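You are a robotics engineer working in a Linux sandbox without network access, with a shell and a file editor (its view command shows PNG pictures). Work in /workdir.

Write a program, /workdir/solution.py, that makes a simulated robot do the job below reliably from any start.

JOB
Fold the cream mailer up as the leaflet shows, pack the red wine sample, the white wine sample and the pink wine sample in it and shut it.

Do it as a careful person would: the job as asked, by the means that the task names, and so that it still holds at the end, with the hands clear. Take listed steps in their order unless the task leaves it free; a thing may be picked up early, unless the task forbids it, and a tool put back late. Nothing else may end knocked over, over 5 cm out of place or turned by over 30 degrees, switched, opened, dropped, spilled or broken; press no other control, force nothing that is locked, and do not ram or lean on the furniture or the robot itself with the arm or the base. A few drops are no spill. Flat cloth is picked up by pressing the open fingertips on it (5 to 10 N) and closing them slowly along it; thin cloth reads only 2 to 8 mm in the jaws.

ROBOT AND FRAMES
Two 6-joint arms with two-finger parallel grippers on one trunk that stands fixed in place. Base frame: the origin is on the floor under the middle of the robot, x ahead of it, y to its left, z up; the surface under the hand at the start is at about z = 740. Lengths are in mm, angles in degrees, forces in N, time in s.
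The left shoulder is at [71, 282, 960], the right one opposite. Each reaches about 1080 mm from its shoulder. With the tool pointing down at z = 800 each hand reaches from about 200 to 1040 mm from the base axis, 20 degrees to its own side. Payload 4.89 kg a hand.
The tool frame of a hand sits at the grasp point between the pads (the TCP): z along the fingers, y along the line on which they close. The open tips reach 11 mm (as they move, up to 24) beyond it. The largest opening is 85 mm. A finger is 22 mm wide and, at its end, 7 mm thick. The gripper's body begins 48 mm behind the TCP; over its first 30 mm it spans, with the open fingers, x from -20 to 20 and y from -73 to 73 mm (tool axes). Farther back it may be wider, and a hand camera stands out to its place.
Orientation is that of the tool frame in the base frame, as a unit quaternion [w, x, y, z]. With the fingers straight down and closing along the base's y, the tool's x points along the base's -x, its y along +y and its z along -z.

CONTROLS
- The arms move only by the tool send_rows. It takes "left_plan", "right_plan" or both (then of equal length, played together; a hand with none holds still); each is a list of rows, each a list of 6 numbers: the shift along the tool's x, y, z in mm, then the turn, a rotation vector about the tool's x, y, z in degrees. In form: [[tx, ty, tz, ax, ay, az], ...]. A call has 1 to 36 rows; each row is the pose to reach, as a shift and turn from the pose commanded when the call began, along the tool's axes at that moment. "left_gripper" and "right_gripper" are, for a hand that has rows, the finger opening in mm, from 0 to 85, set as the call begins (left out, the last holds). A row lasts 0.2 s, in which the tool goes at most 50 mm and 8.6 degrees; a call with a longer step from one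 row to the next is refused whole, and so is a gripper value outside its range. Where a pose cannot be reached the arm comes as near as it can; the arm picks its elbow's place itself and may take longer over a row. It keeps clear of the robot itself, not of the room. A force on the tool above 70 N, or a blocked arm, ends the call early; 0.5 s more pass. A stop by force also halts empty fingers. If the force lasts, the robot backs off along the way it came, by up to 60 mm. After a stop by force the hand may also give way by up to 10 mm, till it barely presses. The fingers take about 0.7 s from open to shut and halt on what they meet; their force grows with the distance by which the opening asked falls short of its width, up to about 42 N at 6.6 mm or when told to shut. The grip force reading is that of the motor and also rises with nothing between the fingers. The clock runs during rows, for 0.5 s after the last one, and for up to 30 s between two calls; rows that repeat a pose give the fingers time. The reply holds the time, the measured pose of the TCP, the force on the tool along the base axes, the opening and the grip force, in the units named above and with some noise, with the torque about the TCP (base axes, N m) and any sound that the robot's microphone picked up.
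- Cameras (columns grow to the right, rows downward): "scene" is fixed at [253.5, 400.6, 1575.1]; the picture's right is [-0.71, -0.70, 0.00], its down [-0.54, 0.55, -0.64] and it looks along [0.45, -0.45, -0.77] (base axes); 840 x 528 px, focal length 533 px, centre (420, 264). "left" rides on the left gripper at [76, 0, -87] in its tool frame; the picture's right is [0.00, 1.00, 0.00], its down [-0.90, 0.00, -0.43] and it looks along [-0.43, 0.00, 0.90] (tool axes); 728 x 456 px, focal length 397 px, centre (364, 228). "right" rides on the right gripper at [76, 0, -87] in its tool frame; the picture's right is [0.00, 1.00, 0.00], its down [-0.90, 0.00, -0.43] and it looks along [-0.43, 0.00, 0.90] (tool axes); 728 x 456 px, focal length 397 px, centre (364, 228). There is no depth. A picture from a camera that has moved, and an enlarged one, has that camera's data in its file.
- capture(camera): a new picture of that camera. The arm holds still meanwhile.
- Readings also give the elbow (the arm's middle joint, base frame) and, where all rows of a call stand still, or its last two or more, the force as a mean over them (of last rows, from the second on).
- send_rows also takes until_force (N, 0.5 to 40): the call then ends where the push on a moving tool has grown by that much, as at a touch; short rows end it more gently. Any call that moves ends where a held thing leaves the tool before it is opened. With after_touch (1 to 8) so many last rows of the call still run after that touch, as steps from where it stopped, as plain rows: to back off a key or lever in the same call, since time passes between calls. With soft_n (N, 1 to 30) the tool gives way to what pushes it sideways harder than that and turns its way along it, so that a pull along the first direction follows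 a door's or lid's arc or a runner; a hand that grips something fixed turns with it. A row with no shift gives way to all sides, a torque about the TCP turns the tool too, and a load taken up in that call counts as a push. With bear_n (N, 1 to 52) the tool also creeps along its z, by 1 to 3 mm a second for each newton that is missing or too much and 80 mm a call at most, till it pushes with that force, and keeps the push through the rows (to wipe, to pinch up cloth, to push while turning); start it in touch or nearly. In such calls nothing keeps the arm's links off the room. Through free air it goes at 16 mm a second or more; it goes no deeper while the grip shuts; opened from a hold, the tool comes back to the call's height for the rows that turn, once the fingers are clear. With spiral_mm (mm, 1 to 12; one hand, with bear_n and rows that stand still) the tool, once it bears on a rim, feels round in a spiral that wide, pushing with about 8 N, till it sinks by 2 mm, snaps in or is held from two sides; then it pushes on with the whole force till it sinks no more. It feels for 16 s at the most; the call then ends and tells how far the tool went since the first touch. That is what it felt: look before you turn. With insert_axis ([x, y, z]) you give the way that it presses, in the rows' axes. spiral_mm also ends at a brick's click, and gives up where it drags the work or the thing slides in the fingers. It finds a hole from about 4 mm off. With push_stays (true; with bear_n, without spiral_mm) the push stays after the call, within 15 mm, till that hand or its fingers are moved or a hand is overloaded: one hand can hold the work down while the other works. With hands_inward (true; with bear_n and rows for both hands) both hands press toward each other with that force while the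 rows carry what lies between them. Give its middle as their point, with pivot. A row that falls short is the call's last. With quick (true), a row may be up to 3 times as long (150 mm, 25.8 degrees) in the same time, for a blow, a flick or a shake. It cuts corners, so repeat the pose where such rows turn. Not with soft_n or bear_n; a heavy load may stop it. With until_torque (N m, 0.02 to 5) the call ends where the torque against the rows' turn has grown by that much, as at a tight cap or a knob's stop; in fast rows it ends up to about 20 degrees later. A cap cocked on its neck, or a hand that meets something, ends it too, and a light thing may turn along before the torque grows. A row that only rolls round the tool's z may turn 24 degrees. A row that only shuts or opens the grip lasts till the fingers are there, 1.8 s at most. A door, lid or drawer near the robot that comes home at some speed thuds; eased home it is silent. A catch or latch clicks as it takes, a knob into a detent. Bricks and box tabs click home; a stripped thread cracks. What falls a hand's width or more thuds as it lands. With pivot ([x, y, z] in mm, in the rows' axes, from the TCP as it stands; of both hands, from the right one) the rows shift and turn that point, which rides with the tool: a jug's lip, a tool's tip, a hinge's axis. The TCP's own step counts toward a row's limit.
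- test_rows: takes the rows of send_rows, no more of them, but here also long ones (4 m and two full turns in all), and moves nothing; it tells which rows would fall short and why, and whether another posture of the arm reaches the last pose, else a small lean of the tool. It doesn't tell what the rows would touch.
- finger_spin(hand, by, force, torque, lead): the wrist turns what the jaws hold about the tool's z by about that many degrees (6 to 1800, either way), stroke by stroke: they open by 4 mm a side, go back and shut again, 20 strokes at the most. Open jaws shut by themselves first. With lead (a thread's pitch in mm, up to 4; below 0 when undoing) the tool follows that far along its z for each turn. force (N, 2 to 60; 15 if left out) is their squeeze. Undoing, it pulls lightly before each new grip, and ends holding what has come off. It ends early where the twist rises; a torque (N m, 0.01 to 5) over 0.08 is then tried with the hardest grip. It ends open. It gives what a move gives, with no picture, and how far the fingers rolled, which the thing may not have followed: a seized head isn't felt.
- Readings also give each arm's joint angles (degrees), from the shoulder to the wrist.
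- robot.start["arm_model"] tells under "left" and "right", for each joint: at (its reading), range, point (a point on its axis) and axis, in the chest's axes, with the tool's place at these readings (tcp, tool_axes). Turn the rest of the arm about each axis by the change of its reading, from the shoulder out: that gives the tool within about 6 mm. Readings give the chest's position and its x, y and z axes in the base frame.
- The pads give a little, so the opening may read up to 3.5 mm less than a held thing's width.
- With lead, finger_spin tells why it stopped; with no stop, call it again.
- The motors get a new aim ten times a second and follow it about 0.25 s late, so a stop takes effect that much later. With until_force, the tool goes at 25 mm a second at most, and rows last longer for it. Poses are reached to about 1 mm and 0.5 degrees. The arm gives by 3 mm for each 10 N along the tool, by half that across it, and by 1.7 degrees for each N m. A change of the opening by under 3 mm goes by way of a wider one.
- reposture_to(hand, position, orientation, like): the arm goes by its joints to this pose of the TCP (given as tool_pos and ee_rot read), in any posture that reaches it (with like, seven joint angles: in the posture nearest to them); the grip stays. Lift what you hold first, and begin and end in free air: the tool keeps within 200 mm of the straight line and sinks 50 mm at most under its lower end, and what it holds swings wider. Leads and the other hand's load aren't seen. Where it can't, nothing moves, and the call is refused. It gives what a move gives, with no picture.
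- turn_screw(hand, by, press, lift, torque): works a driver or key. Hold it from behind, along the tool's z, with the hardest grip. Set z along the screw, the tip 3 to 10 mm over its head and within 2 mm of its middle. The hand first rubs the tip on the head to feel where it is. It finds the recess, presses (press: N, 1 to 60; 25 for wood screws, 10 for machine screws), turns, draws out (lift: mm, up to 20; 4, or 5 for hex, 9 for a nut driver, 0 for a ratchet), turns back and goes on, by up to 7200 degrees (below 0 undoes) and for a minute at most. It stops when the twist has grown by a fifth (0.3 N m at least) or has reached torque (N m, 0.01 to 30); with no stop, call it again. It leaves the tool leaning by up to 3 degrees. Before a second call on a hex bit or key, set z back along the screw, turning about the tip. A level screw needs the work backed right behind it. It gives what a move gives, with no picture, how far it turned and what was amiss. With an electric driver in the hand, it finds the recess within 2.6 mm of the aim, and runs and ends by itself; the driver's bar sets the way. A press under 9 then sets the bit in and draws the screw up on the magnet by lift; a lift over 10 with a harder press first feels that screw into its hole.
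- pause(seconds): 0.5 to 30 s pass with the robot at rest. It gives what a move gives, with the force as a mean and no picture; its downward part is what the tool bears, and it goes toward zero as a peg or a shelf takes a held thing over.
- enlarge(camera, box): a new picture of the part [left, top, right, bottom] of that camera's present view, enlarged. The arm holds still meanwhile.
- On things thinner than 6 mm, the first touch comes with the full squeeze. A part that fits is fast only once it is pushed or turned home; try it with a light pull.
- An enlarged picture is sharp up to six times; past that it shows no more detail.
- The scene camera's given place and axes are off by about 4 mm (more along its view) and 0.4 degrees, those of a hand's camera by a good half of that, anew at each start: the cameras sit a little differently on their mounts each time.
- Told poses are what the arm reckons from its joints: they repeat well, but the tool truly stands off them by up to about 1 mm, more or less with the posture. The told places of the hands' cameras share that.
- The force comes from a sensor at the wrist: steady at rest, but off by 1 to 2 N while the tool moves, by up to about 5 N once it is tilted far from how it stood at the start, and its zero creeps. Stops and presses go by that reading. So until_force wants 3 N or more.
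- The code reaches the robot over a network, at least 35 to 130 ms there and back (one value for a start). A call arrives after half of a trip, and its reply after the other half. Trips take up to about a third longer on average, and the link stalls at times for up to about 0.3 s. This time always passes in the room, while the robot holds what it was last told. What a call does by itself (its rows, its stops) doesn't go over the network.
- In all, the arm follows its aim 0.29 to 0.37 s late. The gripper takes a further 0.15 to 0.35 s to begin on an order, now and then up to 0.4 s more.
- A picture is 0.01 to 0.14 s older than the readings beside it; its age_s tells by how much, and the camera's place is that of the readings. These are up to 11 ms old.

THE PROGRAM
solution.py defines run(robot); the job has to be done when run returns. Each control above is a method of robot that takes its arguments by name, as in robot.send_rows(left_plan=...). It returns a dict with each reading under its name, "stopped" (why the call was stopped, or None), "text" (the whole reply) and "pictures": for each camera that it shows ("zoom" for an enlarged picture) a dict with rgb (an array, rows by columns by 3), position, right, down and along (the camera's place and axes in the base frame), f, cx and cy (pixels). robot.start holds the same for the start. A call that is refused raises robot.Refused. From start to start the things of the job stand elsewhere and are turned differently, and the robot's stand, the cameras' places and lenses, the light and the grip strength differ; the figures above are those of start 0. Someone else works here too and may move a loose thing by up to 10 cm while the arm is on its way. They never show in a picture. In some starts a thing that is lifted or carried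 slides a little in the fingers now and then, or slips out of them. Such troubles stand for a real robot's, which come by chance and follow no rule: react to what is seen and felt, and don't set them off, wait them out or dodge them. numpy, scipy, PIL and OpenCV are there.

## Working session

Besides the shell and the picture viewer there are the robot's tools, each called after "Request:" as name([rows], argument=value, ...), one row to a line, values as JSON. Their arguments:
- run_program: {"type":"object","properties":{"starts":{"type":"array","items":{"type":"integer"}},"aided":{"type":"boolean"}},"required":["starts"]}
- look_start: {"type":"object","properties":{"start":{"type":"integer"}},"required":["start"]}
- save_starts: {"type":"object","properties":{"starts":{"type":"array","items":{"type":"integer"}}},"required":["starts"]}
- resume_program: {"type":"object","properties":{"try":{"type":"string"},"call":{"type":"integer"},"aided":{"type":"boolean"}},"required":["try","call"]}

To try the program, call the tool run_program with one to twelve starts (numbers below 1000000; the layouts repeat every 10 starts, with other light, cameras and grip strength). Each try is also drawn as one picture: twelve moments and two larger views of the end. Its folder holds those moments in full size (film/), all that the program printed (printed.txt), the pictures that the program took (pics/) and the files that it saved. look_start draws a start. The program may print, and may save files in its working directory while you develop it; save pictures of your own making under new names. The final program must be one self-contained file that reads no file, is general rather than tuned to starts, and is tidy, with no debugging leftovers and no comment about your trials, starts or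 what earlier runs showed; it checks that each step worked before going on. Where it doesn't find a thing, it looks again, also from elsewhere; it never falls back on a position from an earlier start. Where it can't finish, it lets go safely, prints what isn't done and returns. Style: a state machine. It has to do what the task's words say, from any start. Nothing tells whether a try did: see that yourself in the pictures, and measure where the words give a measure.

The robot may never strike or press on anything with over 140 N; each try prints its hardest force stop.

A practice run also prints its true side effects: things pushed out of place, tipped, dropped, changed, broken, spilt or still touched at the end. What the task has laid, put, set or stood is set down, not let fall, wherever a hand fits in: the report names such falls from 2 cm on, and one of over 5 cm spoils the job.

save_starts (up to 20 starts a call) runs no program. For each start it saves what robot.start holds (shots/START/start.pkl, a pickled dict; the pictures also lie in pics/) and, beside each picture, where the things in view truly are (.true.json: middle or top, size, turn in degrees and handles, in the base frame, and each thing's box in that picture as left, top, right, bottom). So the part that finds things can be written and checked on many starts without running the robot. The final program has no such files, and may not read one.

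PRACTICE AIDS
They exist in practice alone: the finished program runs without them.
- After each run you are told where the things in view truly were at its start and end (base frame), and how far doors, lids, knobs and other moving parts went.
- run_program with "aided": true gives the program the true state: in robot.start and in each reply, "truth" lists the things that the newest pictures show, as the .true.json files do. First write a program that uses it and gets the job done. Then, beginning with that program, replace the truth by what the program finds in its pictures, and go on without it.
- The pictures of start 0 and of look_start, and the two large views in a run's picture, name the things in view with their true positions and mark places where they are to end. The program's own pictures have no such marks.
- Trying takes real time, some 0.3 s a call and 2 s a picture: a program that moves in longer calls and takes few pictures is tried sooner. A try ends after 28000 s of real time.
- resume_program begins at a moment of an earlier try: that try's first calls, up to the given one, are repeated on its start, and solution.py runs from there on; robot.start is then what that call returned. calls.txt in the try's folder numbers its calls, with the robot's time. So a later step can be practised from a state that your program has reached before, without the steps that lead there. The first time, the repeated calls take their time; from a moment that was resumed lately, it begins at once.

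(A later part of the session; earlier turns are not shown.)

Request:
run_program(starts=[2,5], aided=true)

```text
start 2: the program ran to its end; ended at 157 s after 108 calls; force stops 0; side effects: none; picture: runs/067_start2/film.png
truly, at the start (base frame, mm): cream mailer middle [756.0, 189.0, 741.0], turned -65.0 degrees; red wine sample middle [732.0, 491.0, 748.0], turned 166.0 degrees; cream mailer inside top [760.0, 191.0, 743.0], turned -65.0 degrees; white wine sample middle [895.0, 527.0, 748.0], turned -65.0 degrees; pink wine sample middle [846.0, -189.0, 748.0], turned -47.0 degrees; cream mailer right front ear middle [729.0, 37.0, 741.0], turned to -0.0 degrees (shut 90.0, open 0.0); cream mailer left inner wall middle [668.0, 376.0, 741.0], turned to 0.0 degrees (shut 90.0, open 0.0); cream mailer left wall top middle [683.0, 344.0, 741.0], turned to 0.0 degrees (shut 90.0, open 0.0); cream mailer front wall middle [674.0, 150.0, 741.0], turned to 0.0 degrees (shut 90.0, open 0.0); cream mailer right wall top middle [829.0, 33.0, 741.0], turned to 0.0 degrees (shut 90.0, open 0.0); cream mailer right inner wall middle [844.0, 2.0, 741.0], turned to 0.0 degrees (shut 90.0, open 0.0); cream mailer left outer wall middle [698.0, 312.0, 741.0], turned to -0.0 degrees (shut 90.0, open 0.0); cream mailer right outer wall middle [814.0, 66.0, 741.0], turned to -0.0 degrees (shut 90.0, open 0.0); cream mailer left front ear middle [621.0, 265.0, 741.0], turned to -0.0 degrees (shut 90.0, open 0.0); cream mailer left back ear middle [784.0, 341.0, 741.0], turned to 0.0 degrees (shut 90.0, open 0.0)
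truly, at the end (base frame, mm): cream mailer middle [633.0, 52.0, 742.0], turned -90.0 degrees; red wine sample middle [690.0, 584.0, 748.0], turned 90.0 degrees; cream mailer inside top [637.0, 52.0, 743.0], turned -90.0 degrees; white wine sample middle [895.0, 527.0, 748.0], turned -65.0 degrees; pink wine sample middle [847.0, -332.0, 748.0], turned -90.0 degrees; cream mailer left inner wall middle [633.0, 259.0, 742.0], turned to 0.0 degrees (shut 90.0, open 0.0); cream mailer left wall top middle [633.0, 224.0, 742.0], turned to 0.0 degrees (shut 90.0, open 0.0); cream mailer right inner wall middle [633.0, -155.0, 742.0], turned to 0.1 degrees (shut 90.0, open 0.0); cream mailer right wall top middle [633.0, -119.0, 742.0], turned to -0.0 degrees (shut 90.0, open 0.0); cream mailer left outer wall middle [633.0, 188.0, 742.0], turned to 0.0 degrees (shut 90.0, open 0.0); cream mailer right outer wall middle [633.0, -84.0, 742.0], turned to 0.0 degrees (shut 90.0, open 0.0); cream mailer left front ear middle [543.0, 178.0, 742.0], turned to 0.0 degrees (shut 90.0, open 0.0); cream mailer right front ear middle [543.0, -74.0, 742.0], turned to 0.0 degrees (shut 90.0, open 0.0); cream mailer left back ear middle [722.0, 178.0, 742.0], turned to -0.0 degrees (shut 90.0, open 0.0); cream mailer right back ear middle [723.0, -74.0, 742.0], turned to 0.0 degrees (shut 90.0, open 0.0); cream mailer front wall middle [542.0, 52.0, 742.0], turned to 0.1 degrees (shut 90.0, open 0.0)
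truly, parts that move: cream mailer right front ear turns from 90 (shut) to 0 (open) degrees: -0 at the start, -0 to -0 on the way, 0 at the end; cream mailer left inner wall turns from 90 (shut) to 0 (open) degrees: 0 at the start, 0 to 0 on the way, 0 at the end; cream mailer left wall top turns from 90 (shut) to 0 (open) degrees: 0 at the start, 0 to 0 on the way, 0 at the end; cream mailer front wall turns from 90 (shut) to 0 (open) degrees: 0 at the start, 0 to 0.1 on the way, 0.1 at the end; cream mailer right wall top turns from 90 (shut) to 0 (open) degrees: 0 at the start, -0.1 to 0 on the way, -0 at the end; cream mailer right inner wall turns from 90 (shut) to 0 (open) degrees: 0 at the start, 0 to 0.1 on the way, 0.1 at the end; cream mailer left outer wall turns from 90 (shut) to 0 (open) degrees: -0 at the start, -0 to -0 on the way, 0 at the end; cream mailer right outer wall turns from 90 (shut) to 0 (open) degrees: -0 at the start, -0 to 0.1 on the way, 0 at the end

start 5: the program ran to its end; ended at 176 s after 103 calls; force stops 0; side effects: none; picture: runs/067_start5/film.png
truly, at the start (base frame, mm): cream mailer middle [861.0, -40.0, 741.0], turned 129.0 degrees; red wine sample middle [803.0, 346.0, 748.0], turned 163.0 degrees; cream mailer inside top [858.0, -42.0, 743.0], turned 129.0 degrees; white wine sample middle [1100.0, 302.0, 748.0], turned 71.0 degrees; pink wine sample middle [822.0, -421.0, 748.0], turned -74.0 degrees; cream mailer tuck flap middle [654.0, -208.0, 741.0], turned to -0.0 degrees (shut 90.0, open 0.0); cream mailer left lid wing middle [794.0, -244.0, 741.0], turned to 0.0 degrees (shut 90.0, open 0.0); cream mailer lid middle [721.0, -154.0, 741.0], turned to -0.0 degrees (shut 90.0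, open 0.0); cream mailer left back ear middle [871.0, -194.0, 741.0], turned to 0.0 degrees (shut 90.0, open 0.0); cream mailer right inner wall middle [730.0, 121.0, 741.0], turned to 0.0 degrees (shut 90.0, open 0.0); cream mailer back wall middle [790.0, -97.0, 741.0], turned to -0.0 degrees (shut 90.0, open 0.0); cream mailer right wall top middle [752.0, 94.0, 741.0], turned to 0.0 degrees (shut 90.0, open 0.0); cream mailer right lid wing middle [647.0, -64.0, 741.0], turned to 0.0 degrees (shut 90.0, open 0.0); cream mailer right front ear middle [851.0, 114.0, 741.0], turned to -0.0 degrees (shut 90.0, open 0.0); cream mailer right outer wall middle [775.0, 66.0, 741.0], turned to -0.0 degrees (shut 90.0, open 0.0); cream mailer left outer wall middle [947.0, -145.0, 741.0], turned to -0.0 degrees (shut 90.0, open 0.0)
truly, at the end (base frame, mm): cream mailer middle [685.0, -12.0, 742.0], turned -90.0 degrees; red wine sample middle [803.0, 346.0, 748.0], turned 163.0 degrees; cream mailer inside top [689.0, -12.0, 743.0], turned -90.0 degrees; white wine sample middle [925.0, 328.0, 748.0], turned 90.0 degrees; pink wine sample middle [822.0, -421.0, 748.0], turned -74.0 degrees; cream mailer left inner wall middle [684.0, 195.0, 742.0], turned to 0.1 degrees (shut 90.0, open 0.0); cream mailer right inner wall middle [685.0, -219.0, 742.0], turned to 0.0 degrees (shut 90.0, open 0.0); cream mailer left wall top middle [684.0, 160.0, 742.0], turned to -0.0 degrees (shut 90.0, open 0.0); cream mailer right wall top middle [685.0, -184.0, 742.0], turned to 0.0 degrees (shut 90.0, open 0.0); cream mailer left outer wall middle [684.0, 124.0, 742.0], turned to 0.0 degrees (shut 90.0, open 0.0); cream mailer right outer wall middle [685.0, -148.0, 742.0], turned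 to -0.0 degrees (shut 90.0, open 0.0); cream mailer left front ear middle [595.0, 114.0, 742.0], turned to 0.0 degrees (shut 90.0, open 0.0); cream mailer right front ear middle [595.0, -138.0, 742.0], turned to 0.2 degrees (shut 90.0, open 0.0); cream mailer left back ear middle [774.0, 114.0, 742.0], turned to 0.1 degrees (shut 90.0, open 0.0); cream mailer right back ear middle [774.0, -138.0, 742.0], turned to 0.0 degrees (shut 90.0, open 0.0); cream mailer front wall middle [594.0, -12.0, 742.0], turned to 0.1 degrees (shut 90.0, open 0.0)
truly, parts that move: cream mailer tuck flap turns from 90 (shut) to 0 (open) degrees: -0 at the start, -0 to -0 on the way, 0 at the end; cream mailer left lid wing turns from 90 (shut) to 0 (open) degrees: 0 at the start, 0 to 0.2 on the way, 0.2 at the end; cream mailer lid turns from 90 (shut) to 0 (open) degrees: -0 at the start, -0 to -0 on the way, -0 at the end; cream mailer left back ear turns from 90 (shut) to 0 (open) degrees: 0 at the start, 0 to 0.1 on the way, 0.1 at the end; cream mailer right inner wall turns from 90 (shut) to 0 (open) degrees: 0 at the start, 0 to 0 on the way, 0 at the end; cream mailer back wall turns from 90 (shut) to 0 (open) degrees: -0 at the start, -0 to -0 on the way, -0 at the end; cream mailer right wall top turns from 90 (shut) to 0 (open) degrees: 0 at the start, 0 to 0 on the way, 0 at the end; cream mailer right lid wing turns from 90 (shut) to 0 (open) degrees: 0 at the start, 0 to 0.2 on the way, 0.2 at the end
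```

```bash
cd /workdir; cp dev/old/solution_v63.py solution.py; for r in runs/067_*; do echo $r; cat $r/printed.txt; grep -E "==|!!|observe s|shove|feel_table|press|drag|edge|^#[0-9]+   " $r/trace.txt | cut -c1-170; done
```

```text
runs/067_start2
#0 == survey (0 s real)
#9 survey edge 604.5 lane None box [756.3 189.6] -65.0 err [0.3 0.6] -0.0
#9   white [896.6 527.4] -65 ('err', array([1.6, 0.4]), 0)
#9   red [733.1 491.3] 165 ('err', array([1.1, 0.3]), -1)
#9 == make_room (17 s real)
#43 make_room edge 604.5 lane 50 box [756.3 189.6] -65.0 err [0.3 0.6] -0.0
#43   white [896.8 527.1] -65 ('err', array([1.8, 0.1]), 0)
#43   pink [ 845.8 -188.8] -47 ('err', array([-0.2,  0.2]), 0)
#43   red [688. 584.] 90 ('err', array([-2.,  0.]), 0)
#43 == place_blank (84 s real)
#46 observe s370 0.5s box [755.7 187.8] -65.0 err [-0.3 -1.2] 0.0
#51 t=72 press | l[-166.   191.1    6.8] F[-0.2  0.7 -0.1] g0.0 | r*[-0.4 50.2  7.1] F[ 0.6 -3.8 14.1] g0.0 
#52 t=74 feel_table | l*[-166.2  191.2   -0.1] F[-0.   0.2 -0.2] g0.0 | r[-0.4 50.3  7. ] F[ 0.7 -4.  14. ] g0.0 ["stopped in row 6 (left hand): the force on the tool cha
#54 t=80 unpress | l[-81.3 245.6  -0.2] F[-0.6 -0.5  2.7] g0.0 | r*[-0.5 49.7 19.8] F[-0.6 -1.3  1. ] g0.0 
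#58 observe s389 0.5s box [752.8 198.5] -86.9 err [-0.2 -1.5] 0.1
#59 t=87 shove | l*[-214.5   71.1    8.7] F[-0.4  0.3 -0.4] g0.0 | r*[215.   70.5   9.3] F[-0.1 -0.7  0.5] g0.0 
#60 t=89 feel_table | l*[-214.5   70.7   -0.2] F[-0.1  0.3  1.1] g0.0 | r[215.1  70.4   8.4] F[-0.1 -0.7  1. ] g0.0 ["stopped in row 7 (left hand): the force on the tool 
#61 t=91 feel_table | l[-214.5   70.7   -0.2] F[-0.1  0.8  0.3] g0.0 | r*[215.   70.3   1.6] F[-0.4 -0.8  1.5] g0.0 ["stopped in row 6 (right hand): the force on the tool
#62 t=94 shove | l*[-215.    18.9    0.1] F[0.3 2.3 2.7] g0.0 | r*[215.6  -4.6   1.9] F[0.7 1.6 3.5] g0.0 
#63 t=95 shove | l*[-213.8   24.5  130. ] F[-0.4  0.2 -0.1] g0.0 | r*[215.9   0.6 129.4] F[ 0.4 -0.5  0.5] g0.0 
#66 observe s303 0.5s box [698.6 200.2] -90.0 err [-0.4 -0.8] 0.0
#71 t=104 feel_table | l*[-168.7   78.2   -0.1] F[-0.4  0.2  0.8] g0.0 | r[169.3  77.6   6. ] F[ 0.4 -1.   0.1] g0.0 ["stopped in row 6 (left hand): the force on the tool
#72 t=106 feel_table | l[-168.7   78.2   -0.1] F[0.  0.6 0. ] g0.0 | r*[169.1  77.5  -0.7] F[-0.2 -0.4  1. ] g0.0 ["stopped in row 6 (right hand): the force on the tool c
#77 observe s232 0.7s box [632.7  50.9] -90.1 err [-0.3 -1.1] -0.1
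#77 == align_cameras (161 s real)
#89 observe s239 0.5s box [632.8  50.7] -90.1 err [-0.2 -1.3] -0.1
#89 align_cameras edge 604.5 lane 50 box [632.9  52.1] -90.0 err [-0.1  0.1] 0.0
#89   white [896.1 529.8] -65 ('err', array([1.1, 2.8]), 0)
#89   pink [ 846.6 -189.8] -47 ('err', array([ 0.6, -0.8]), 0)
#89   red [688.8 587.3] 91 ('err', array([-1.2,  3.3]), 1)
#89 == clear_lane (183 s real)
#108 observe s242 0.5s box [632.7  52.2] -90.0 err [-0.3  0.2] -0.0
runs/067_start5
#0 == survey (0 s real)
#9 survey edge 655.5 lane None box [860.6 -40.3] 129.2 err [-0.4 -0.3] 0.2
#9   pink [ 823.1 -421.5] -74 ('err', array([ 1.1, -0.5]), 0)
#9   white [1099.3  301.8] 71 ('err', array([-0.7, -0.2]), 0)
#9   red [802.6 346.2] 162 ('err', array([-0.4,  0.2]), -1)
#9 == make_room (16 s real)
#9 make_room edge 655.5 lane -10 box [860.6 -40.3] 129.2 err [-0.4 -0.3] 0.2
#9   pink [ 823.1 -421.5] -74 ('err', array([ 1.1, -0.5]), 0)
#9   white [1099.3  301.8] 71 ('err', array([-0.7, -0.2]), 0)
#9   red [802.6 346.2] 162 ('err', array([-0.4,  0.2]), -1)
#9 == place_blank (16 s real)
#12 observe s328 0.5s box [860.3 -40.3] 129.2 err [-0.7 -0.3] 0.2
#17 t=23 press | l[ 115.4 -138.5    6.9] F[-0.5 -0.6 -0.1] g0.0 | r*[ 0.4 49.7  3.6] F[ 1.8  2.8 14.9] g0.0 
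#18 t=25 feel_table | l*[ 115.7 -137.8    0.2] F[-0.  -0.4  0.3] g0.0 | r[ 0.3 49.6  3.6] F[ 1.3  2.8 14.9] g0.0 ["stopped in row 6 (left hand): the force on the tool cha
#20 t=39 unpress | l[197.2 125.5  -0.8] F[-0.1 -0.4 -0.2] g0.0 | r*[ 0.6 50.4 15.8] F[-0.9 -0.9 -0.9] g0.0 
#24 observe s336 0.5s box [807.7 -38.9] -160.3 err [-0.3 -0.9] -0.3
#29 t=53 press | l*[-1.4 50.5  6.7] F[ 1.7 -2.1 14.9] g0.0 | r[165.8 191.6   6.1] F[-0.1  0.6 -0.3] g0.0 
#30 t=55 feel_table | l[-1.4 50.5  6.7] F[ 1.4 -2.2 14.8] g0.0 | r*[166.3 191.7  -0.2] F[ 0.4 -0.1 -0.1] g0.0 ["stopped in row 6 (right hand): the force on the tool chang
#32 t=66 unpress | l*[-1.1 50.3 17.3] F[-1.7  1.6 -0.9] g0.0 | r[-54.3 254.3  -0.4] F[1.5 1.6 3. ] g0.0 
#36 observe s374 0.5s box [784.5 -52.2] -106.4 err [-1.5 -0.2] 0.6
#41 t=78 press | l[-204.7   75.5    6.4] F[0.2 0.2 0.3] g0.0 | r*[-0.5 51.   4.4] F[ 1.7 -2.3 14.4] g0.0 
#42 t=80 feel_table | l*[-204.5   75.9   -0.1] F[-0.3  1.5  1.5] g0.0 | r[-0.5 51.   4.4] F[ 1.5 -1.9 14.7] g0.0 ["stopped in row 6 (left hand): the force on the tool cha
#44 t=85 unpress | l[-201.8    7.8    0.3] F[-0.3  0.9  3.2] g0.0 | r*[-1.  50.5 16.4] F[-0.8  1.3 -0.7] g0.0 
#48 observe s343 0.5s box [778.8 -63. ] -90.7 err [-1.2 -1. ] 0.3
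#49 t=93 shove | l*[-215.2   70.5    9.2] F[-0.1  0.6 -0.1] g0.0 | r*[215.5  70.2   9.7] F[-0.3  0.5  0. ] g0.0 
#50 t=94 feel_table | l*[-215.2   70.5    0.8] F[0.1 0.9 1.1] g0.0 | r[215.4  69.9   9.5] F[-0.1  0.1 -0.6] g0.0 ["stopped in row 7 (left hand): the force on the tool cha
#51 t=97 feel_table | l[-215.3   70.5    0.8] F[-0.2  1.2  0.6] g0.0 | r*[215.3  70.   -0.6] F[-0.4  0.5  0.7] g0.0 ["stopped in row 8 (right hand): the force on the tool
#52 t=99 shove | l*[-214.9    5.4    3.3] F[0.5 3.4 5.4] g0.0 | r*[215.    9.7  -0.5] F[-1.3  1.5  1.6] g0.0 
#53 t=101 shove | l*[-215.1   10.2  129.9] F[ 0.5  0.7 -0.2] g0.0 | r*[214.7  15.4 130.1] F[ 0.4  0.4 -0.2] g0.0 
#56 observe s299 0.5s box [735.3 -60. ] -92.8 err [-0.7 -1. ] 0.2
#61 t=110 feel_table | l*[-168.9   77.9   -0.2] F[0.5 0.6 0.9] g0.0 | r[169.2  77.8   5.9] F[-0.5 -0.  -0.1] g0.0 ["stopped in row 6 (left hand): the force on the tool ch
#62 t=112 feel_table | l[-168.9   77.9   -0.1] F[0.4 0.2 0.2] g0.0 | r*[169.   77.6  -0.4] F[-0.1  0.1  0.5] g0.0 ["stopped in row 6 (right hand): the force on the tool c
#67 observe s243 0.5s box [683.6 -13.2] -89.7 err [-1.4 -1.2] 0.3
#67 == align_cameras (201 s real)
#79 observe s231 0.5s box [683.7 -13.1] -89.6 err [-1.3 -1.1] 0.4
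#79 align_cameras edge 655.5 lane -10 box [684.9 -12.7] -89.8 err [-0.1 -0.7] 0.2
#79   pink [ 823.1 -421.3] -74 ('err', array([ 1.1, -0.3]), 0)
#79   white [1100.1  302.6] 71 ('err', array([0.1, 0.6]), 0)
#79   red [803.4 347.2] 162 ('err', array([0.4, 1.2]), -1)
#79 == clear_lane (225 s real)
#81 t=141 drag | l*[-311.   424.7   44.1] F[ 0.2  2.4 -0.1] g0.0 | r[190.3 -31.8 310. ] F[-0.7  1.6 -1.1] g0.0 
#82 t=143 drag | l*[-311.   424.4   24.5] F[0.1 2.2 0.6] g0.0 | r[190.3 -31.8 310. ] F[-0.2  1.2 -0.7] g0.0 ["stopped in row 1 (left hand): the force on the tool changed 
#83 t=146 drag | l*[-318.3  356.6   24.4] F[1.  3.6 4.2] g0.0 | r[190.3 -31.9 310. ] F[-0.9  1.3 -0.8] g0.0 
#84 t=148 drag | l*[-318.9  355.6  106.8] F[ 0.8  2.3 -0.8] g0.0 | r[190.2 -31.7 309.9] F[-0.6  1.4 -0.5] g0.0 
#103 observe s250 0.5s box [684.6 -12.7] -89.8 err [-0.4 -0.7] 0.2
```

```bash
cd /workdir; sed -n '/^#85 /,/^#100 /p' runs/067_start5/trace.txt | cut -c1-90; cd dev; ./mk.sh core.py eyes.py bench.py st.py pk.py lid.py job.py; cp ../solution.py old/solution_v68.py; diff old/solution_v63.py ../solution.py | grep '^[<>]' | cut -c1-170; python3 -m pyflakes ../solution.py 2>&1 | head; awk 'length>140' ../solution.py | wc -l
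```

```text
#85 t=151 slide_over_table | l*[-298.5    1.7  299.7] F[-0.3  0.9 -0.2] g0.0 | r[190.2 -31
#87 t=152 pick | l*[-298.6    1.7  299.8] F[-0.3  1.2 -0.5] g0.0 | r[190.2 -31.7 310. ] F[
#88 t=155 pick | l*[-319.3  352.   109.4] F[0.4 1.1 0.3] g66.0 | r[190.3 -31.7 309.9] F[-1
#90 t=157 pick | l*[-317.4  354.    37.4] F[-0.3  1.1 -0.1] g66.0 | r[190.3 -31.8 310. ] F
#92 t=159 pick | l*[-316.1  354.7   31.2] F[-0.1  1.  -0.1] g66.0 | r[190.2 -31.7 310. ] F
#93 t=161 pick | l*[-316.3  354.4   10.4] F[ 0.3  1.5 -0.1] g66.0 | r[190.2 -31.7 310. ] F
#94 t=163 pick | l*[-315.9  355.4    6.4] F[0.2 1.9 2.4] g46.0 | r[190.3 -31.8 310. ] F[-0
#95 t=164 pick | l*[-315.9  355.4   28.2] F[ 0.2  1.1 -1. ] g46.0 | r[190.2 -31.7 310. ] F
#96 t=166 move_aside | l*[-339.3  249.3   16.3] F[ 0.6  0.8 -0.1] g46.0 | r[190.2 -31.7 30
#97 t=167 release | l*[-339.6  249.4    6.2] F[-0.2  1.4  2.8] g46.0 | r[190.3 -31.8 310. 
#98 t=169 release | l*[-339.6  249.4    6.1] F[-0.3  1.4  3.3] g46.0 | r[190.3 -31.8 310. 
#99 t=170 release | l*[-339.5  249.5    5.6] F[0.7 1.  0.1] g48.8 | r[190.2 -31.8 310. ] F
#100 t=173 move_aside | l*[-299.2    0.7  302.5] F[ 0.3  0.9 -0.1] g48.8 | r[190.2 -31.9 3
> def from_base(side, points):
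>     """The level way from an arm's base to these points."""
>     return (points - vec(60, -side * 420, 0)) * (1, 1, 0)
> 
> 
> def outreach(side, point):
>     """How the fingers have to lean out, per unit of depth, to get to this point of the table; nought where it is near."""
>     way = from_base(side, point)
>     return unit(way) * np.interp(np.linalg.norm(way), (880, 1060), (0, 0.85))
> 
> 
<         near = np.hypot(points[:, 0] - 60, points[:, 1] + side * 420) < 905
>         near = np.linalg.norm(from_base(side, points), axis=1) < 905
<         return a.measured(side)[2, 3] - tip_length(0) - TABLE - 0.5
>         return apply(a.measured(side), tip_length(0) * Z)[2] - TABLE - 0.5
<             aside = np.cumprod(side * (apply(self.box, MIDDLE) - tips)[:, 1] > 100).sum()
<             return spun[:min(aside, self.sliding(side, tips))]
>             clear_of_pin = np.cumprod(side * (apply(self.box, MIDDLE) - tips)[:, 1] > 100).sum()
>             return spun[:min(clear_of_pin, self.sliding(side, tips))]
<         slant = vec(0, -side * 0.4, -1)
>         ahead, aside, _ = outreach(-side, apply(self.box, MIDDLE))
>         slant = vec(ahead, -side * max(0.4, abs(aside)), -1)
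<             return blank @ pose([side * 215, -way * (62 + room), height + tip_length(0)], axes(-Z, side * X))
<         a.play({s: [finger(s, self.box, 8, 130), finger(s, self.box, 8, 6)] for s in NAME}, {LEFT: 0, RIGHT: 0})
>             tip = vec(side * 215, -way * (62 + room), height)
>             z = unit(outreach(side, apply(self.box, (side * 215, -way * 70, 0))) - Z)
>             return pose(apply(blank, tip) - tip_length(0) * z, axes(z, side * blank[:3, 0]))
>         a.play({s: [finger(s, self.box, 8, 130), finger(s, self.box, 8, 9)] for s in NAME}, {LEFT: 0, RIGHT: 0})
> 
>         def bear(gap, height):
>             a.move(side, [pinch(height)], grip=gap, rest=2)
>             a.move(side, [pinch(-9)], speed=3, rest=2)
>             a.move(side, [pinch(14)], speed=4)
<                 a.move(side, [pinch(23)], grip=8, rest=2)
<                 a.move(side, [pinch(-9)], speed=3, rest=2)
<                 a.move(side, [pinch(14)], speed=4)
>                 bear(8, 23)
>                 bear(14, 14)                        # with the fingers eased, the palm alone seats the wall's top
<         homeward = unit(vec(60, -side * 420, TABLE) - bottle[:3, 3]) @ bottle[:3, 1]
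>         homeward = -unit(from_base(side, bottle[:3, 3])) @ bottle[:3, 1]
>     def in_lane(self, lane):
>         return [wine for wine, bottle in self.bottles.items() if self.off_lane(bottle.rim(), lane).min() < 0]
> 
<                        & (np.hypot(points[..., 0] - 60, points[..., 1] + side * 420) < 870) & (points[..., 0] > self.edge + 80)]
<         for obstacle, room in [(taken, 70)] + [(bottle.rim(), 85) for other, bottle in self.bottles.items() if other != wine]:
>                        & (np.linalg.norm(from_base(side, points), axis=-1) < 870) & (points[..., 0] > self.edge + 80)]
>         others = [(bottle.rim(), 85) for other, bottle in self.bottles.items() if other != wine]
>         for obstacle, room in [(taken - 25 * X, 45), (taken + 25 * X, 45)] + others:
<         """Carries a bottle low over the table to a free place beside the lane."""
<         a, side = self.arms, LEFT if self.bottles[wine].place[1, 3] > lane else RIGHT
>         """Carries a bottle low over the table to a free place beside the lane. One too far off to grasp is drawn nearer first."""
>         a, bottle = self.arms, self.bottles[wine].place
>         side = LEFT if bottle[1, 3] > lane else RIGHT
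>         if not self.choose_grasp(side, bottle, FAR_GRASPS):
>             nearer = -70 * unit(from_base(side, bottle[:3, 3]))
>             self.slide_over_table(side, bottle, nearer)
>             self.bottles[wine] = Thing(BOTTLE, pose(nearer) @ bottle)
<         z = self.box[:3, 0] * np.interp(u, (-130, -100, -60, 60, 100, 130), (0.3, 0, -0.3, 0.3, 0, -0.3)) - Z
>         z = self.box[:3, 0] * np.interp(u, (-130, -100, -60, 60, 100, 130), (0.3, 0, -0.3, 0.3, 0, -0.3)) + outreach(side, start) - Z
> 
>     def slide_over_table(self, side, bottle, shift):
>         self.arms.move(side, [self.beside(side, 300)])
>         self.drag(side, bottle, shift)
>         self.arms.move(side, [self.beside(side, 300)])
> 
>         self.note_table(views)
>         return 'make_room'
> 
>     def note_table(self, views):
>         """Notes where the table is bare and where the bottles lie."""
<         return 'make_room'
<         """Chooses the lane in which the box is folded, and takes out of the way what lies there."""
<         def in_lane(lane):
<             return [wine for wine, bottle in self.bottles.items() if self.off_lane(bottle.rim(), lane).min() < 0]
< 
>         """Chooses the lane in which the box is folded, and takes bottles out of the way where there is a place for them."""
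<             return sum(1 if self.free_spot(wine, lane, self.mailer.rim()) is not None else 9 for wine in in_lane(lane))
>             return sum(1 if self.free_spot(wine, lane, self.mailer.rim()) is not None else 9 for wine in self.in_lane(lane))
<             if wine in in_lane(self.lane) or KDTree(swept[:, :2]).query(bottle.rim()[:, :2])[0].min() < 12:
>             in_the_way = wine in self.in_lane(self.lane) or KDTree(swept[:, :2]).query(bottle.rim()[:, :2])[0].min() < 12
>             if in_the_way and self.free_spot(wine, self.lane, swept) is not None:
>             elif self.box[0, 3] > goal[0, 3] + 75:
>                 self.shove(self.squared(self.box[0, 3] - 55))
>         self.note_table(views)
>         return 'clear_lane'
> 
>     def clear_lane(self):
>         """Takes away bottles for which there was no place before, or which have been moved into the lane since."""
>         self.find_missing(WINES)
>         for wine in self.in_lane(self.lane):
>             self.move_aside(wine, self.lane, self.mailer.rim())
>             self.observe()
<             self.arms.move(side, [self.beside(side, 300)])
<             self.drag(side, self.bottles.pop(wine).place, shift)
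<             self.arms.move(side, [self.beside(side, 300)])
>             self.slide_over_table(side, self.bottles.pop(wine).place, shift)
python3.13: No module named pyflakes
1
```

```bash
cd /workdir; awk 'length>140 {print FILENAME": "FNR": "length}' solution.py; for s in 11240 20751 31862 44073 57384 68495 71506 83617 94728 105839; do ls -d runs/*_start$s 2>/dev/null; done
```

```text
solution.py: 1202: 142
```

Request:
run_program(starts=[11240,20751,31862,44073,57384,68495,71506,83617,94728,105839])

```text
start 11240: the program ran to its end; ended at 613 s after 340 calls; force stops 0; side effects: none; picture: runs/068_start11240/film.png
truly, at the start (base frame, mm): cream mailer middle [753.0, -89.0, 741.0], turned -110.0 degrees; red wine sample middle [688.0, 323.0, 748.0], turned -172.0 degrees; cream mailer inside top [756.0, -90.0, 743.0], turned -110.0 degrees; white wine sample middle [891.0, 257.0, 748.0], turned -151.0 degrees; pink wine sample middle [807.0, -398.0, 748.0], turned 158.0 degrees; cream mailer right front ear middle [625.0, -176.0, 741.0], turned to -0.0 degrees (shut 90.0, open 0.0); cream mailer right inner wall middle [681.0, -283.0, 741.0], turned to 0.0 degrees (shut 90.0, open 0.0); cream mailer right wall top middle [694.0, -250.0, 741.0], turned to 0.0 degrees (shut 90.0, open 0.0); cream mailer right outer wall middle [706.0, -217.0, 741.0], turned to -0.0 degrees (shut 90.0, open 0.0); cream mailer front wall middle [667.0, -58.0, 741.0], turned to 0.0 degrees (shut 90.0, open 0.0); cream mailer left front ear middle [712.0, 60.0, 741.0], turned to -0.0 degrees (shut 90.0, open 0.0); cream mailer right back ear middle [793.0, -238.0, 741.0], turned to 0.0 degrees (shut 90.0, open 0.0); cream mailer left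 inner wall middle [824.0, 106.0, 741.0], turned to 0.0 degrees (shut 90.0, open 0.0); cream mailer left wall top middle [812.0, 72.0, 741.0], turned to 0.0 degrees (shut 90.0, open 0.0); cream mailer left outer wall middle [799.0, 39.0, 741.0], turned to -0.0 degrees (shut 90.0, open 0.0); cream mailer back wall middle [838.0, -120.0, 741.0], turned to -0.0 degrees (shut 90.0, open 0.0)
truly, at the end (base frame, mm): cream mailer left wall top middle [693.0, 40.0, 807.0], turned to 89.5 degrees (shut 90.0, open 0.0); cream mailer right wall top middle [695.0, -160.0, 807.0], turned to 90.2 degrees (shut 90.0, open 0.0); cream mailer left lid wing middle [697.0, 32.0, 781.0], turned to 89.1 degrees (shut 90.0, open 0.0); cream mailer right lid wing middle [698.0, -153.0, 781.0], turned to 89.1 degrees (shut 90.0, open 0.0); cream mailer left outer wall middle [693.0, 43.0, 774.0], turned to 89.6 degrees (shut 90.0, open 0.0); cream mailer right outer wall middle [695.0, -164.0, 774.0], turned to 89.6 degrees (shut 90.0, open 0.0); cream mailer left inner wall middle [693.0, 36.0, 775.0], turned to 89.8 degrees (shut 90.0, open 0.0); cream mailer right inner wall middle [695.0, -157.0, 774.0], turned to 89.2 degrees (shut 90.0, open 0.0); cream mailer lid middle [697.0, -60.0, 805.0], turned to 93.2 degrees (shut 90.0, open 0.0); cream mailer tuck flap middle [640.0, -61.0, 774.0], turned to 86.2 degrees (shut 90.0, open 0.0); cream mailer front wall middle [636.0, -61.0, 774.0], turned to 90.7 degrees (shut 90.0, open 0.0); cream mailer back wall middle [754.0, -60.0, 774.0], turned to 88.5 degrees (shut 90.0, open 0.0)
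truly, parts that move: cream mailer right front ear turns from 90 (shut) to 0 (open) degrees: -0 at the start, -4.3 to 161.5 on the way, 89.5 at the end; cream mailer right inner wall turns from 90 (shut) to 0 (open) degrees: 0 at the start, 0 to 109.8 on the way, 89.2 at the end; cream mailer right wall top turns from 90 (shut) to 0 (open) degrees: 0 at the start, 0 to 92.7 on the way, 90.2 at the end; cream mailer right outer wall turns from 90 (shut) to 0 (open) degrees: -0 at the start, -0 to 93.5 on the way, 89.6 at the end; cream mailer front wall turns from 90 (shut) to 0 (open) degrees: 0 at the start, 0 to 137 on the way, 90.7 at the end; cream mailer left front ear turns from 90 (shut) to 0 (open) degrees: -0 at the start, -4.3 to 159.7 on the way, 89.5 at the end; cream mailer right back ear turns from 90 (shut) to 0 (open) degrees: 0 at the start, -1.5 to 155.7 on the way, 89.5 at the end; cream mailer left inner wall turns from 90 (shut) to 0 (open) degrees: 0 at the start, 0 to 109.5 on the way, 89.8 at the end
The mailer is folded, packed and shut.

start 20751: the program ran to its end; ended at 629 s after 346 calls; force stops 0; side effects: none; picture: runs/068_start20751/film.png
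truly, at the start (base frame, mm): cream mailer middle [736.0, -152.0, 741.0], turned -91.0 degrees; red wine sample middle [775.0, 181.0, 748.0], turned 91.0 degrees; cream mailer inside top [740.0, -152.0, 743.0], turned -91.0 degrees; white wine sample middle [949.0, 209.0, 748.0], turned -85.0 degrees; pink wine sample middle [802.0, -473.0, 748.0], turned -7.0 degrees; cream mailer right front ear middle [644.0, -276.0, 741.0], turned to -0.0 degrees (shut 90.0, open 0.0); cream mailer front wall middle [645.0, -150.0, 741.0], turned to 0.0 degrees (shut 90.0, open 0.0); cream mailer right outer wall middle [733.0, -288.0, 741.0], turned to -0.0 degrees (shut 90.0, open 0.0); cream mailer right wall top middle [733.0, -324.0, 741.0], turned to 0.0 degrees (shut 90.0, open 0.0); cream mailer right inner wall middle [732.0, -359.0, 741.0], turned to 0.0 degrees (shut 90.0, open 0.0); cream mailer left front ear middle [648.0, -24.0, 741.0], turned to -0.0 degrees (shut 90.0, open 0.0); cream mailer left inner wall middle [739.0, 55.0, 741.0], turned to 0.0 degrees (shut 90.0, open 0.0); cream mailer left wall top middle [738.0, 20.0, 741.0], turned to 0.0 degrees (shut 90.0, open 0.0); cream mailer left outer wall middle [738.0, -16.0, 741.0], turned to -0.0 degrees (shut 90.0, open 0.0); cream mailer right back ear middle [823.0, -279.0, 741.0], turned to 0.0 degrees (shut 90.0, open 0.0); cream mailer back wall middle [827.0, -153.0, 741.0], turned to -0.0 degrees (shut 90.0, open 0.0)
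truly, at the end (base frame, mm): cream mailer left wall top middle [696.0, 52.0, 806.0], turned to 91.6 degrees (shut 90.0, open 0.0); cream mailer right wall top middle [694.0, -149.0, 806.0], turned to 91.8 degrees (shut 90.0, open 0.0); cream mailer left lid wing middle [699.0, 44.0, 781.0], turned to 89.1 degrees (shut 90.0, open 0.0); cream mailer right lid wing middle [696.0, -141.0, 781.0], turned to 89.1 degrees (shut 90.0, open 0.0); cream mailer left outer wall middle [696.0, 55.0, 774.0], turned to 89.6 degrees (shut 90.0, open 0.0); cream mailer right outer wall middle [693.0, -152.0, 774.0], turned to 89.6 degrees (shut 90.0, open 0.0); cream mailer left inner wall middle [696.0, 48.0, 774.0], turned to 87.8 degrees (shut 90.0, open 0.0); cream mailer right inner wall middle [694.0, -145.0, 774.0], turned to 87.6 degrees (shut 90.0, open 0.0); cream mailer lid middle [697.0, -49.0, 805.0], turned to 92.4 degrees (shut 90.0, open 0.0); cream mailer tuck flap middle [640.0, -48.0, 774.0], turned to 87.1 degrees (shut 90.0, open 0.0); cream mailer front wall middle [637.0, -48.0, 774.0], turned to 90.8 degrees (shut 90.0, open 0.0); cream mailer back wall middle [754.0, -49.0, 774.0], turned to 89.4 degrees (shut 90.0, open 0.0)
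truly, parts that move: cream mailer right front ear turns from 90 (shut) to 0 (open) degrees: -0 at the start, -3.9 to 160.7 on the way, 89.5 at the end; cream mailer front wall turns from 90 (shut) to 0 (open) degrees: 0 at the start, 0 to 136.8 on the way, 90.8 at the end; cream mailer right outer wall turns from 90 (shut) to 0 (open) degrees: -0 at the start, -0 to 93.2 on the way, 89.6 at the end; cream mailer right wall top turns from 90 (shut) to 0 (open) degrees: 0 at the start, 0 to 99.2 on the way, 91.8 at the end; cream mailer right inner wall turns from 90 (shut) to 0 (open) degrees: 0 at the start, 0 to 107.9 on the way, 87.6 at the end; cream mailer left front ear turns from 90 (shut) to 0 (open) degrees: -0 at the start, -3.9 to 158.2 on the way, 89.5 at the end; cream mailer left inner wall turns from 90 (shut) to 0 (open) degrees: 0 at the start, 0 to 109.6 on the way, 87.8 at the end; cream mailer left wall top turns from 90 (shut) to 0 (open) degrees: 0 at the start, 0 to 93.9 on the way, 91.6 at the end
The mailer is folded, packed and shut.

start 31862: the program ran to its end; ended at 682 s after 369 calls; force stops 0; side effects: none; picture: runs/068_start31862/film.png
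truly, at the start (base frame, mm): cream mailer middle [756.0, 189.0, 741.0], turned -65.0 degrees; red wine sample middle [732.0, 491.0, 748.0], turned 166.0 degrees; cream mailer inside top [760.0, 191.0, 743.0], turned -65.0 degrees; white wine sample middle [895.0, 527.0, 748.0], turned -65.0 degrees; pink wine sample middle [846.0, -189.0, 748.0], turned -47.0 degrees; cream mailer left inner wall middle [668.0, 376.0, 741.0], turned to 0.0 degrees (shut 90.0, open 0.0); cream mailer left wall top middle [683.0, 344.0, 741.0], turned to 0.0 degrees (shut 90.0, open 0.0); cream mailer left outer wall middle [698.0, 312.0, 741.0], turned to -0.0 degrees (shut 90.0, open 0.0); cream mailer right front ear middle [729.0, 37.0, 741.0], turned to -0.0 degrees (shut 90.0, open 0.0); cream mailer left front ear middle [621.0, 265.0, 741.0], turned to -0.0 degrees (shut 90.0, open 0.0); cream mailer left back ear middle [784.0, 341.0, 741.0], turned to 0.0 degrees (shut 90.0, open 0.0); cream mailer right inner wall middle [844.0, 2.0, 741.0], turned to 0.0 degrees (shut 90.0, open 0.0); cream mailer right wall top middle [829.0, 33.0, 741.0], turned to 0.0 degrees (shut 90.0, open 0.0); cream mailer right outer wall middle [814.0, 66.0, 741.0], turned to -0.0 degrees (shut 90.0, open 0.0); cream mailer front wall middle [674.0, 150.0, 741.0], turned to 0.0 degrees (shut 90.0, open 0.0); cream mailer left lid wing middle [870.0, 371.0, 741.0], turned to 0.0 degrees (shut 90.0, open 0.0)
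truly, at the end (base frame, mm): cream mailer left wall top middle [695.0, 152.0, 807.0], turned to 89.8 degrees (shut 90.0, open 0.0); cream mailer right wall top middle [701.0, -49.0, 806.0], turned to 90.5 degrees (shut 90.0, open 0.0); cream mailer left lid wing middle [697.0, 144.0, 781.0], turned to 89.1 degrees (shut 90.0, open 0.0); cream mailer left outer wall middle [695.0, 155.0, 774.0], turned to 89.6 degrees (shut 90.0, open 0.0); cream mailer right lid wing middle [703.0, -41.0, 781.0], turned to 89.1 degrees (shut 90.0, open 0.0); cream mailer left inner wall middle [695.0, 148.0, 775.0], turned to 89.6 degrees (shut 90.0, open 0.0); cream mailer right outer wall middle [702.0, -52.0, 774.0], turned to 89.6 degrees (shut 90.0, open 0.0); cream mailer right inner wall middle [701.0, -45.0, 774.0], turned to 88.9 degrees (shut 90.0, open 0.0); cream mailer lid middle [700.0, 52.0, 805.0], turned to 91.9 degrees (shut 90.0, open 0.0); cream mailer tuck flap middle [643.0, 50.0, 774.0], turned to 87.6 degrees (shut 90.0, open 0.0); cream mailer front wall middle [640.0, 50.0, 774.0], turned to 90.7 degrees (shut 90.0, open 0.0); cream mailer back wall middle [757.0, 53.0, 774.0], turned to 89.5 degrees (shut 90.0, open 0.0)
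truly, parts that move: cream mailer left inner wall turns from 90 (shut) to 0 (open) degrees: 0 at the start, 0 to 110.7 on the way, 89.6 at the end; cream mailer left wall top turns from 90 (shut) to 0 (open) degrees: 0 at the start, 0 to 99.2 on the way, 89.8 at the end; cream mailer left outer wall turns from 90 (shut) to 0 (open) degrees: -0 at the start, -0 to 93.1 on the way, 89.6 at the end; cream mailer right front ear turns from 90 (shut) to 0 (open) degrees: -0 at the start, -1.7 to 160 on the way, 89.5 at the end; cream mailer left front ear turns from 90 (shut) to 0 (open) degrees: -0 at the start, -1.7 to 160.7 on the way, 89.5 at the end; cream mailer left back ear turns from 90 (shut) to 0 (open) degrees: 0 at the start, -1.1 to 156.4 on the way, 89.5 at the end; cream mailer right inner wall turns from 90 (shut) to 0 (open) degrees: 0 at the start, 0 to 108.5 on the way, 88.9 at the end; cream mailer right wall top turns from 90 (shut) to 0 (open) degrees: 0 at the start, 0 to 92.9 on the way, 90.5 at the end
The mailer is folded, packed and shut.

start 44073: the program ran to its end; ended at 660 s after 342 calls; force stops 0; side effects: none; picture: runs/068_start44073/film.png
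truly, at the start (base frame, mm): cream mailer middle [714.0, 83.0, 741.0], turned -84.0 degrees; red wine sample middle [801.0, 374.0, 748.0], turned -155.0 degrees; cream mailer inside top [718.0, 84.0, 743.0], turned -84.0 degrees; white wine sample middle [1004.0, 289.0, 748.0], turned -152.0 degrees; pink wine sample middle [980.0, -104.0, 748.0], turned -32.0 degrees; cream mailer left inner wall middle [691.0, 289.0, 741.0], turned to 0.0 degrees (shut 90.0, open 0.0); cream mailer right front ear middle [639.0, -52.0, 741.0], turned to -0.0 degrees (shut 90.0, open 0.0); cream mailer left wall top middle [695.0, 254.0, 741.0], turned to 0.0 degrees (shut 90.0, open 0.0); cream mailer left outer wall middle [699.0, 218.0, 741.0], turned to -0.0 degrees (shut 90.0, open 0.0); cream mailer right wall top middle [734.0, -88.0, 741.0], turned to 0.0 degrees (shut 90.0, open 0.0); cream mailer right inner wall middle [737.0, -123.0, 741.0], turned to 0.0 degrees (shut 90.0, open 0.0); cream mailer right outer wall middle [730.0, -52.0, 741.0], turned to -0.0 degrees (shut 90.0, open 0.0); cream mailer front wall middle [624.0, 73.0, 741.0], turned to 0.0 degrees (shut 90.0, open 0.0); cream mailer left front ear middle [611.0, 198.0, 741.0], turned to -0.0 degrees (shut 90.0, open 0.0); cream mailer left back ear middle [789.0, 218.0, 741.0], turned to 0.0 degrees (shut 90.0, open 0.0); cream mailer right back ear middle [818.0, -32.0, 741.0], turned to 0.0 degrees (shut 90.0, open 0.0)
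truly, at the end (base frame, mm): cream mailer left wall top middle [696.0, 120.0, 807.0], turned to 90.0 degrees (shut 90.0, open 0.0); cream mailer right wall top middle [697.0, -80.0, 806.0], turned to 91.1 degrees (shut 90.0, open 0.0); cream mailer left lid wing middle [697.0, 112.0, 781.0], turned to 89.0 degrees (shut 90.0, open 0.0); cream mailer right lid wing middle [698.0, -72.0, 781.0], turned to 89.0 degrees (shut 90.0, open 0.0); cream mailer left outer wall middle [696.0, 124.0, 774.0], turned to 89.6 degrees (shut 90.0, open 0.0); cream mailer right outer wall middle [697.0, -83.0, 774.0], turned to 89.6 degrees (shut 90.0, open 0.0); cream mailer left inner wall middle [696.0, 116.0, 775.0], turned to 89.4 degrees (shut 90.0, open 0.0); cream mailer right inner wall middle [697.0, -76.0, 774.0], turned to 88.2 degrees (shut 90.0, open 0.0); cream mailer lid middle [698.0, 20.0, 806.0], turned to 90.9 degrees (shut 90.0, open 0.0); cream mailer tuck flap middle [641.0, 20.0, 775.0], turned to 88.7 degrees (shut 90.0, open 0.0); cream mailer front wall middle [638.0, 20.0, 774.0], turned to 90.3 degrees (shut 90.0, open 0.0); cream mailer back wall middle [755.0, 20.0, 774.0], turned to 90.1 degrees (shut 90.0, open 0.0)
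truly, parts that move: cream mailer left inner wall turns from 90 (shut) to 0 (open) degrees: 0 at the start, 0 to 110 on the way, 89.4 at the end; cream mailer right front ear turns from 90 (shut) to 0 (open) degrees: -0 at the start, -2.9 to 157.3 on the way, 89.5 at the end; cream mailer left wall top turns from 90 (shut) to 0 (open) degrees: 0 at the start, 0 to 99.2 on the way, 90 at the end; cream mailer left outer wall turns from 90 (shut) to 0 (open) degrees: -0 at the start, -0 to 94.1 on the way, 89.6 at the end; cream mailer right wall top turns from 90 (shut) to 0 (open) degrees: 0 at the start, 0 to 93.5 on the way, 91.1 at the end; cream mailer right inner wall turns from 90 (shut) to 0 (open) degrees: 0 at the start, 0 to 110.3 on the way, 88.2 at the end; cream mailer right outer wall turns from 90 (shut) to 0 (open) degrees: -0 at the start, -0 to 91.8 on the way, 89.6 at the end; cream mailer front wall turns from 90 (shut) to 0 (open) degrees: 0 at the start, 0 to 136.1 on the way, 90.3 at the end
The mailer is folded, packed and shut.

start 57384: the program ran to its end; ended at 665 s after 368 calls; force stops 0; side effects: none; picture: runs/068_start57384/film.png
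truly, at the start (base frame, mm): cream mailer middle [766.0, 79.0, 741.0], turned -130.0 degrees; red wine sample middle [706.0, 307.0, 748.0], turned -44.0 degrees; cream mailer inside top [769.0, 77.0, 743.0], turned -130.0 degrees; white wine sample middle [865.0, 364.0, 748.0], turned 134.0 degrees; pink wine sample middle [812.0, -312.0, 748.0], turned 143.0 degrees; cream mailer left front ear middle [778.0, 233.0, 741.0], turned to -0.0 degrees (shut 90.0, open 0.0); cream mailer front wall middle [696.0, 137.0, 741.0], turned to 0.0 degrees (shut 90.0, open 0.0); cream mailer right inner wall middle [633.0, -80.0, 741.0], turned to 0.0 degrees (shut 90.0, open 0.0); cream mailer right wall top middle [656.0, -53.0, 741.0], turned to -0.0 degrees (shut 90.0, open 0.0); cream mailer right back ear middle [754.0, -75.0, 741.0], turned to 0.0 degrees (shut 90.0, open 0.0); cream mailer left outer wall middle [853.0, 184.0, 741.0], turned to -0.0 degrees (shut 90.0, open 0.0); cream mailer right lid wing middle [830.0, -126.0, 741.0], turned to 0.0 degrees (shut 90.0, open 0.0); cream mailer left wall top middle [876.0, 211.0, 741.0], turned to 0.0 degrees (shut 90.0, open 0.0); cream mailer right outer wall middle [679.0, -25.0, 741.0], turned to -0.0 degrees (shut 90.0, open 0.0); cream mailer right front ear middle [616.0, 40.0, 741.0], turned to -0.0 degrees (shut 90.0, open 0.0); cream mailer left inner wall middle [899.0, 238.0, 741.0], turned to 0.0 degrees (shut 90.0, open 0.0)
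truly, at the end (base frame, mm): cream mailer left wall top middle [695.0, 121.0, 807.0], turned to 90.1 degrees (shut 90.0, open 0.0); cream mailer right wall top middle [694.0, -80.0, 806.0], turned to 90.7 degrees (shut 90.0, open 0.0); cream mailer left lid wing middle [698.0, 113.0, 781.0], turned to 89.1 degrees (shut 90.0, open 0.0); cream mailer right lid wing middle [697.0, -72.0, 781.0], turned to 89.1 degrees (shut 90.0, open 0.0); cream mailer left outer wall middle [695.0, 124.0, 774.0], turned to 89.6 degrees (shut 90.0, open 0.0); cream mailer right outer wall middle [694.0, -83.0, 774.0], turned to 89.6 degrees (shut 90.0, open 0.0); cream mailer left inner wall middle [694.0, 117.0, 775.0], turned to 89.3 degrees (shut 90.0, open 0.0); cream mailer right inner wall middle [694.0, -76.0, 774.0], turned to 88.7 degrees (shut 90.0, open 0.0); cream mailer lid middle [697.0, 20.0, 805.0], turned to 92.8 degrees (shut 90.0, open 0.0); cream mailer tuck flap middle [639.0, 21.0, 774.0], turned to 86.6 degrees (shut 90.0, open 0.0); cream mailer front wall middle [636.0, 21.0, 774.0], turned to 90.2 degrees (shut 90.0, open 0.0); cream mailer back wall middle [753.0, 20.0, 774.0], turned to 89.0 degrees (shut 90.0, open 0.0)
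truly, parts that move: cream mailer left front ear turns from 90 (shut) to 0 (open) degrees: -0 at the start, -3.3 to 161.2 on the way, 89.5 at the end; cream mailer front wall turns from 90 (shut) to 0 (open) degrees: 0 at the start, 0 to 136.4 on the way, 90.2 at the end; cream mailer right inner wall turns from 90 (shut) to 0 (open) degrees: 0 at the start, 0 to 109.2 on the way, 88.7 at the end; cream mailer right wall top turns from 90 (shut) to 0 (open) degrees: -0 at the start, -0 to 93.3 on the way, 90.7 at the end; cream mailer right back ear turns from 90 (shut) to 0 (open) degrees: 0 at the start, -1.1 to 156.4 on the way, 89.5 at the end; cream mailer left outer wall turns from 90 (shut) to 0 (open) degrees: -0 at the start, -0 to 92.8 on the way, 89.6 at the end; cream mailer right lid wing turns from 90 (shut) to 0 (open) degrees: 0 at the start, 0 to 166.6 on the way, 89.1 at the end; cream mailer left wall top turns from 90 (shut) to 0 (open) degrees: 0 at the start, 0 to 99 on the way, 90.1 at the end
The mailer is folded, packed and shut.

start 68495: the program ran to its end; ended at 708 s after 402 calls; force stops 0; side effects: none; picture: runs/068_start68495/film.png
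truly, at the start (base frame, mm): cream mailer middle [861.0, -40.0, 741.0], turned 129.0 degrees; red wine sample middle [803.0, 346.0, 748.0], turned 163.0 degrees; cream mailer inside top [858.0, -42.0, 743.0], turned 129.0 degrees; white wine sample middle [1100.0, 302.0, 748.0], turned 71.0 degrees; pink wine sample middle [822.0, -421.0, 748.0], turned -74.0 degrees; cream mailer right inner wall middle [730.0, 121.0, 741.0], turned to 0.0 degrees (shut 90.0, open 0.0); cream mailer tuck flap middle [654.0, -208.0, 741.0], turned to -0.0 degrees (shut 90.0, open 0.0); cream mailer right wall top middle [752.0, 94.0, 741.0], turned to 0.0 degrees (shut 90.0, open 0.0); cream mailer left lid wing middle [794.0, -244.0, 741.0], turned to 0.0 degrees (shut 90.0, open 0.0); cream mailer lid middle [721.0, -154.0, 741.0], turned to -0.0 degrees (shut 90.0, open 0.0); cream mailer right outer wall middle [775.0, 66.0, 741.0], turned to -0.0 degrees (shut 90.0, open 0.0); cream mailer right front ear middle [851.0, 114.0, 741.0], turned to -0.0 degrees (shut 90.0, open 0.0); cream mailer right back ear middle [712.0, 1.0, 741.0], turned to 0.0 degrees (shut 90.0, open 0.0); cream mailer right lid wing middle [647.0, -64.0, 741.0], turned to 0.0 degrees (shut 90.0, open 0.0); cream mailer left back ear middle [871.0, -194.0, 741.0], turned to 0.0 degrees (shut 90.0, open 0.0); cream mailer back wall middle [790.0, -97.0, 741.0], turned to -0.0 degrees (shut 90.0, open 0.0)
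truly, at the end (base frame, mm): cream mailer right wall top middle [733.0, -110.0, 807.0], turned to 90.1 degrees (shut 90.0, open 0.0); cream mailer left wall top middle [733.0, 90.0, 807.0], turned to 89.9 degrees (shut 90.0, open 0.0); cream mailer right lid wing middle [735.0, -102.0, 781.0], turned to 89.1 degrees (shut 90.0, open 0.0); cream mailer left lid wing middle [736.0, 82.0, 781.0], turned to 89.1 degrees (shut 90.0, open 0.0); cream mailer right outer wall middle [733.0, -114.0, 774.0], turned to 89.6 degrees (shut 90.0, open 0.0); cream mailer left outer wall middle [733.0, 93.0, 774.0], turned to 89.6 degrees (shut 90.0, open 0.0); cream mailer right inner wall middle [733.0, -106.0, 775.0], turned to 89.3 degrees (shut 90.0, open 0.0); cream mailer left inner wall middle [733.0, 86.0, 775.0], turned to 89.5 degrees (shut 90.0, open 0.0); cream mailer lid middle [735.0, -10.0, 805.0], turned to 92.5 degrees (shut 90.0, open 0.0); cream mailer tuck flap middle [678.0, -10.0, 774.0], turned to 87.0 degrees (shut 90.0, open 0.0); cream mailer front wall middle [675.0, -10.0, 774.0], turned to 90.7 degrees (shut 90.0, open 0.0); cream mailer back wall middle [792.0, -10.0, 774.0], turned to 89.1 degrees (shut 90.0, open 0.0)
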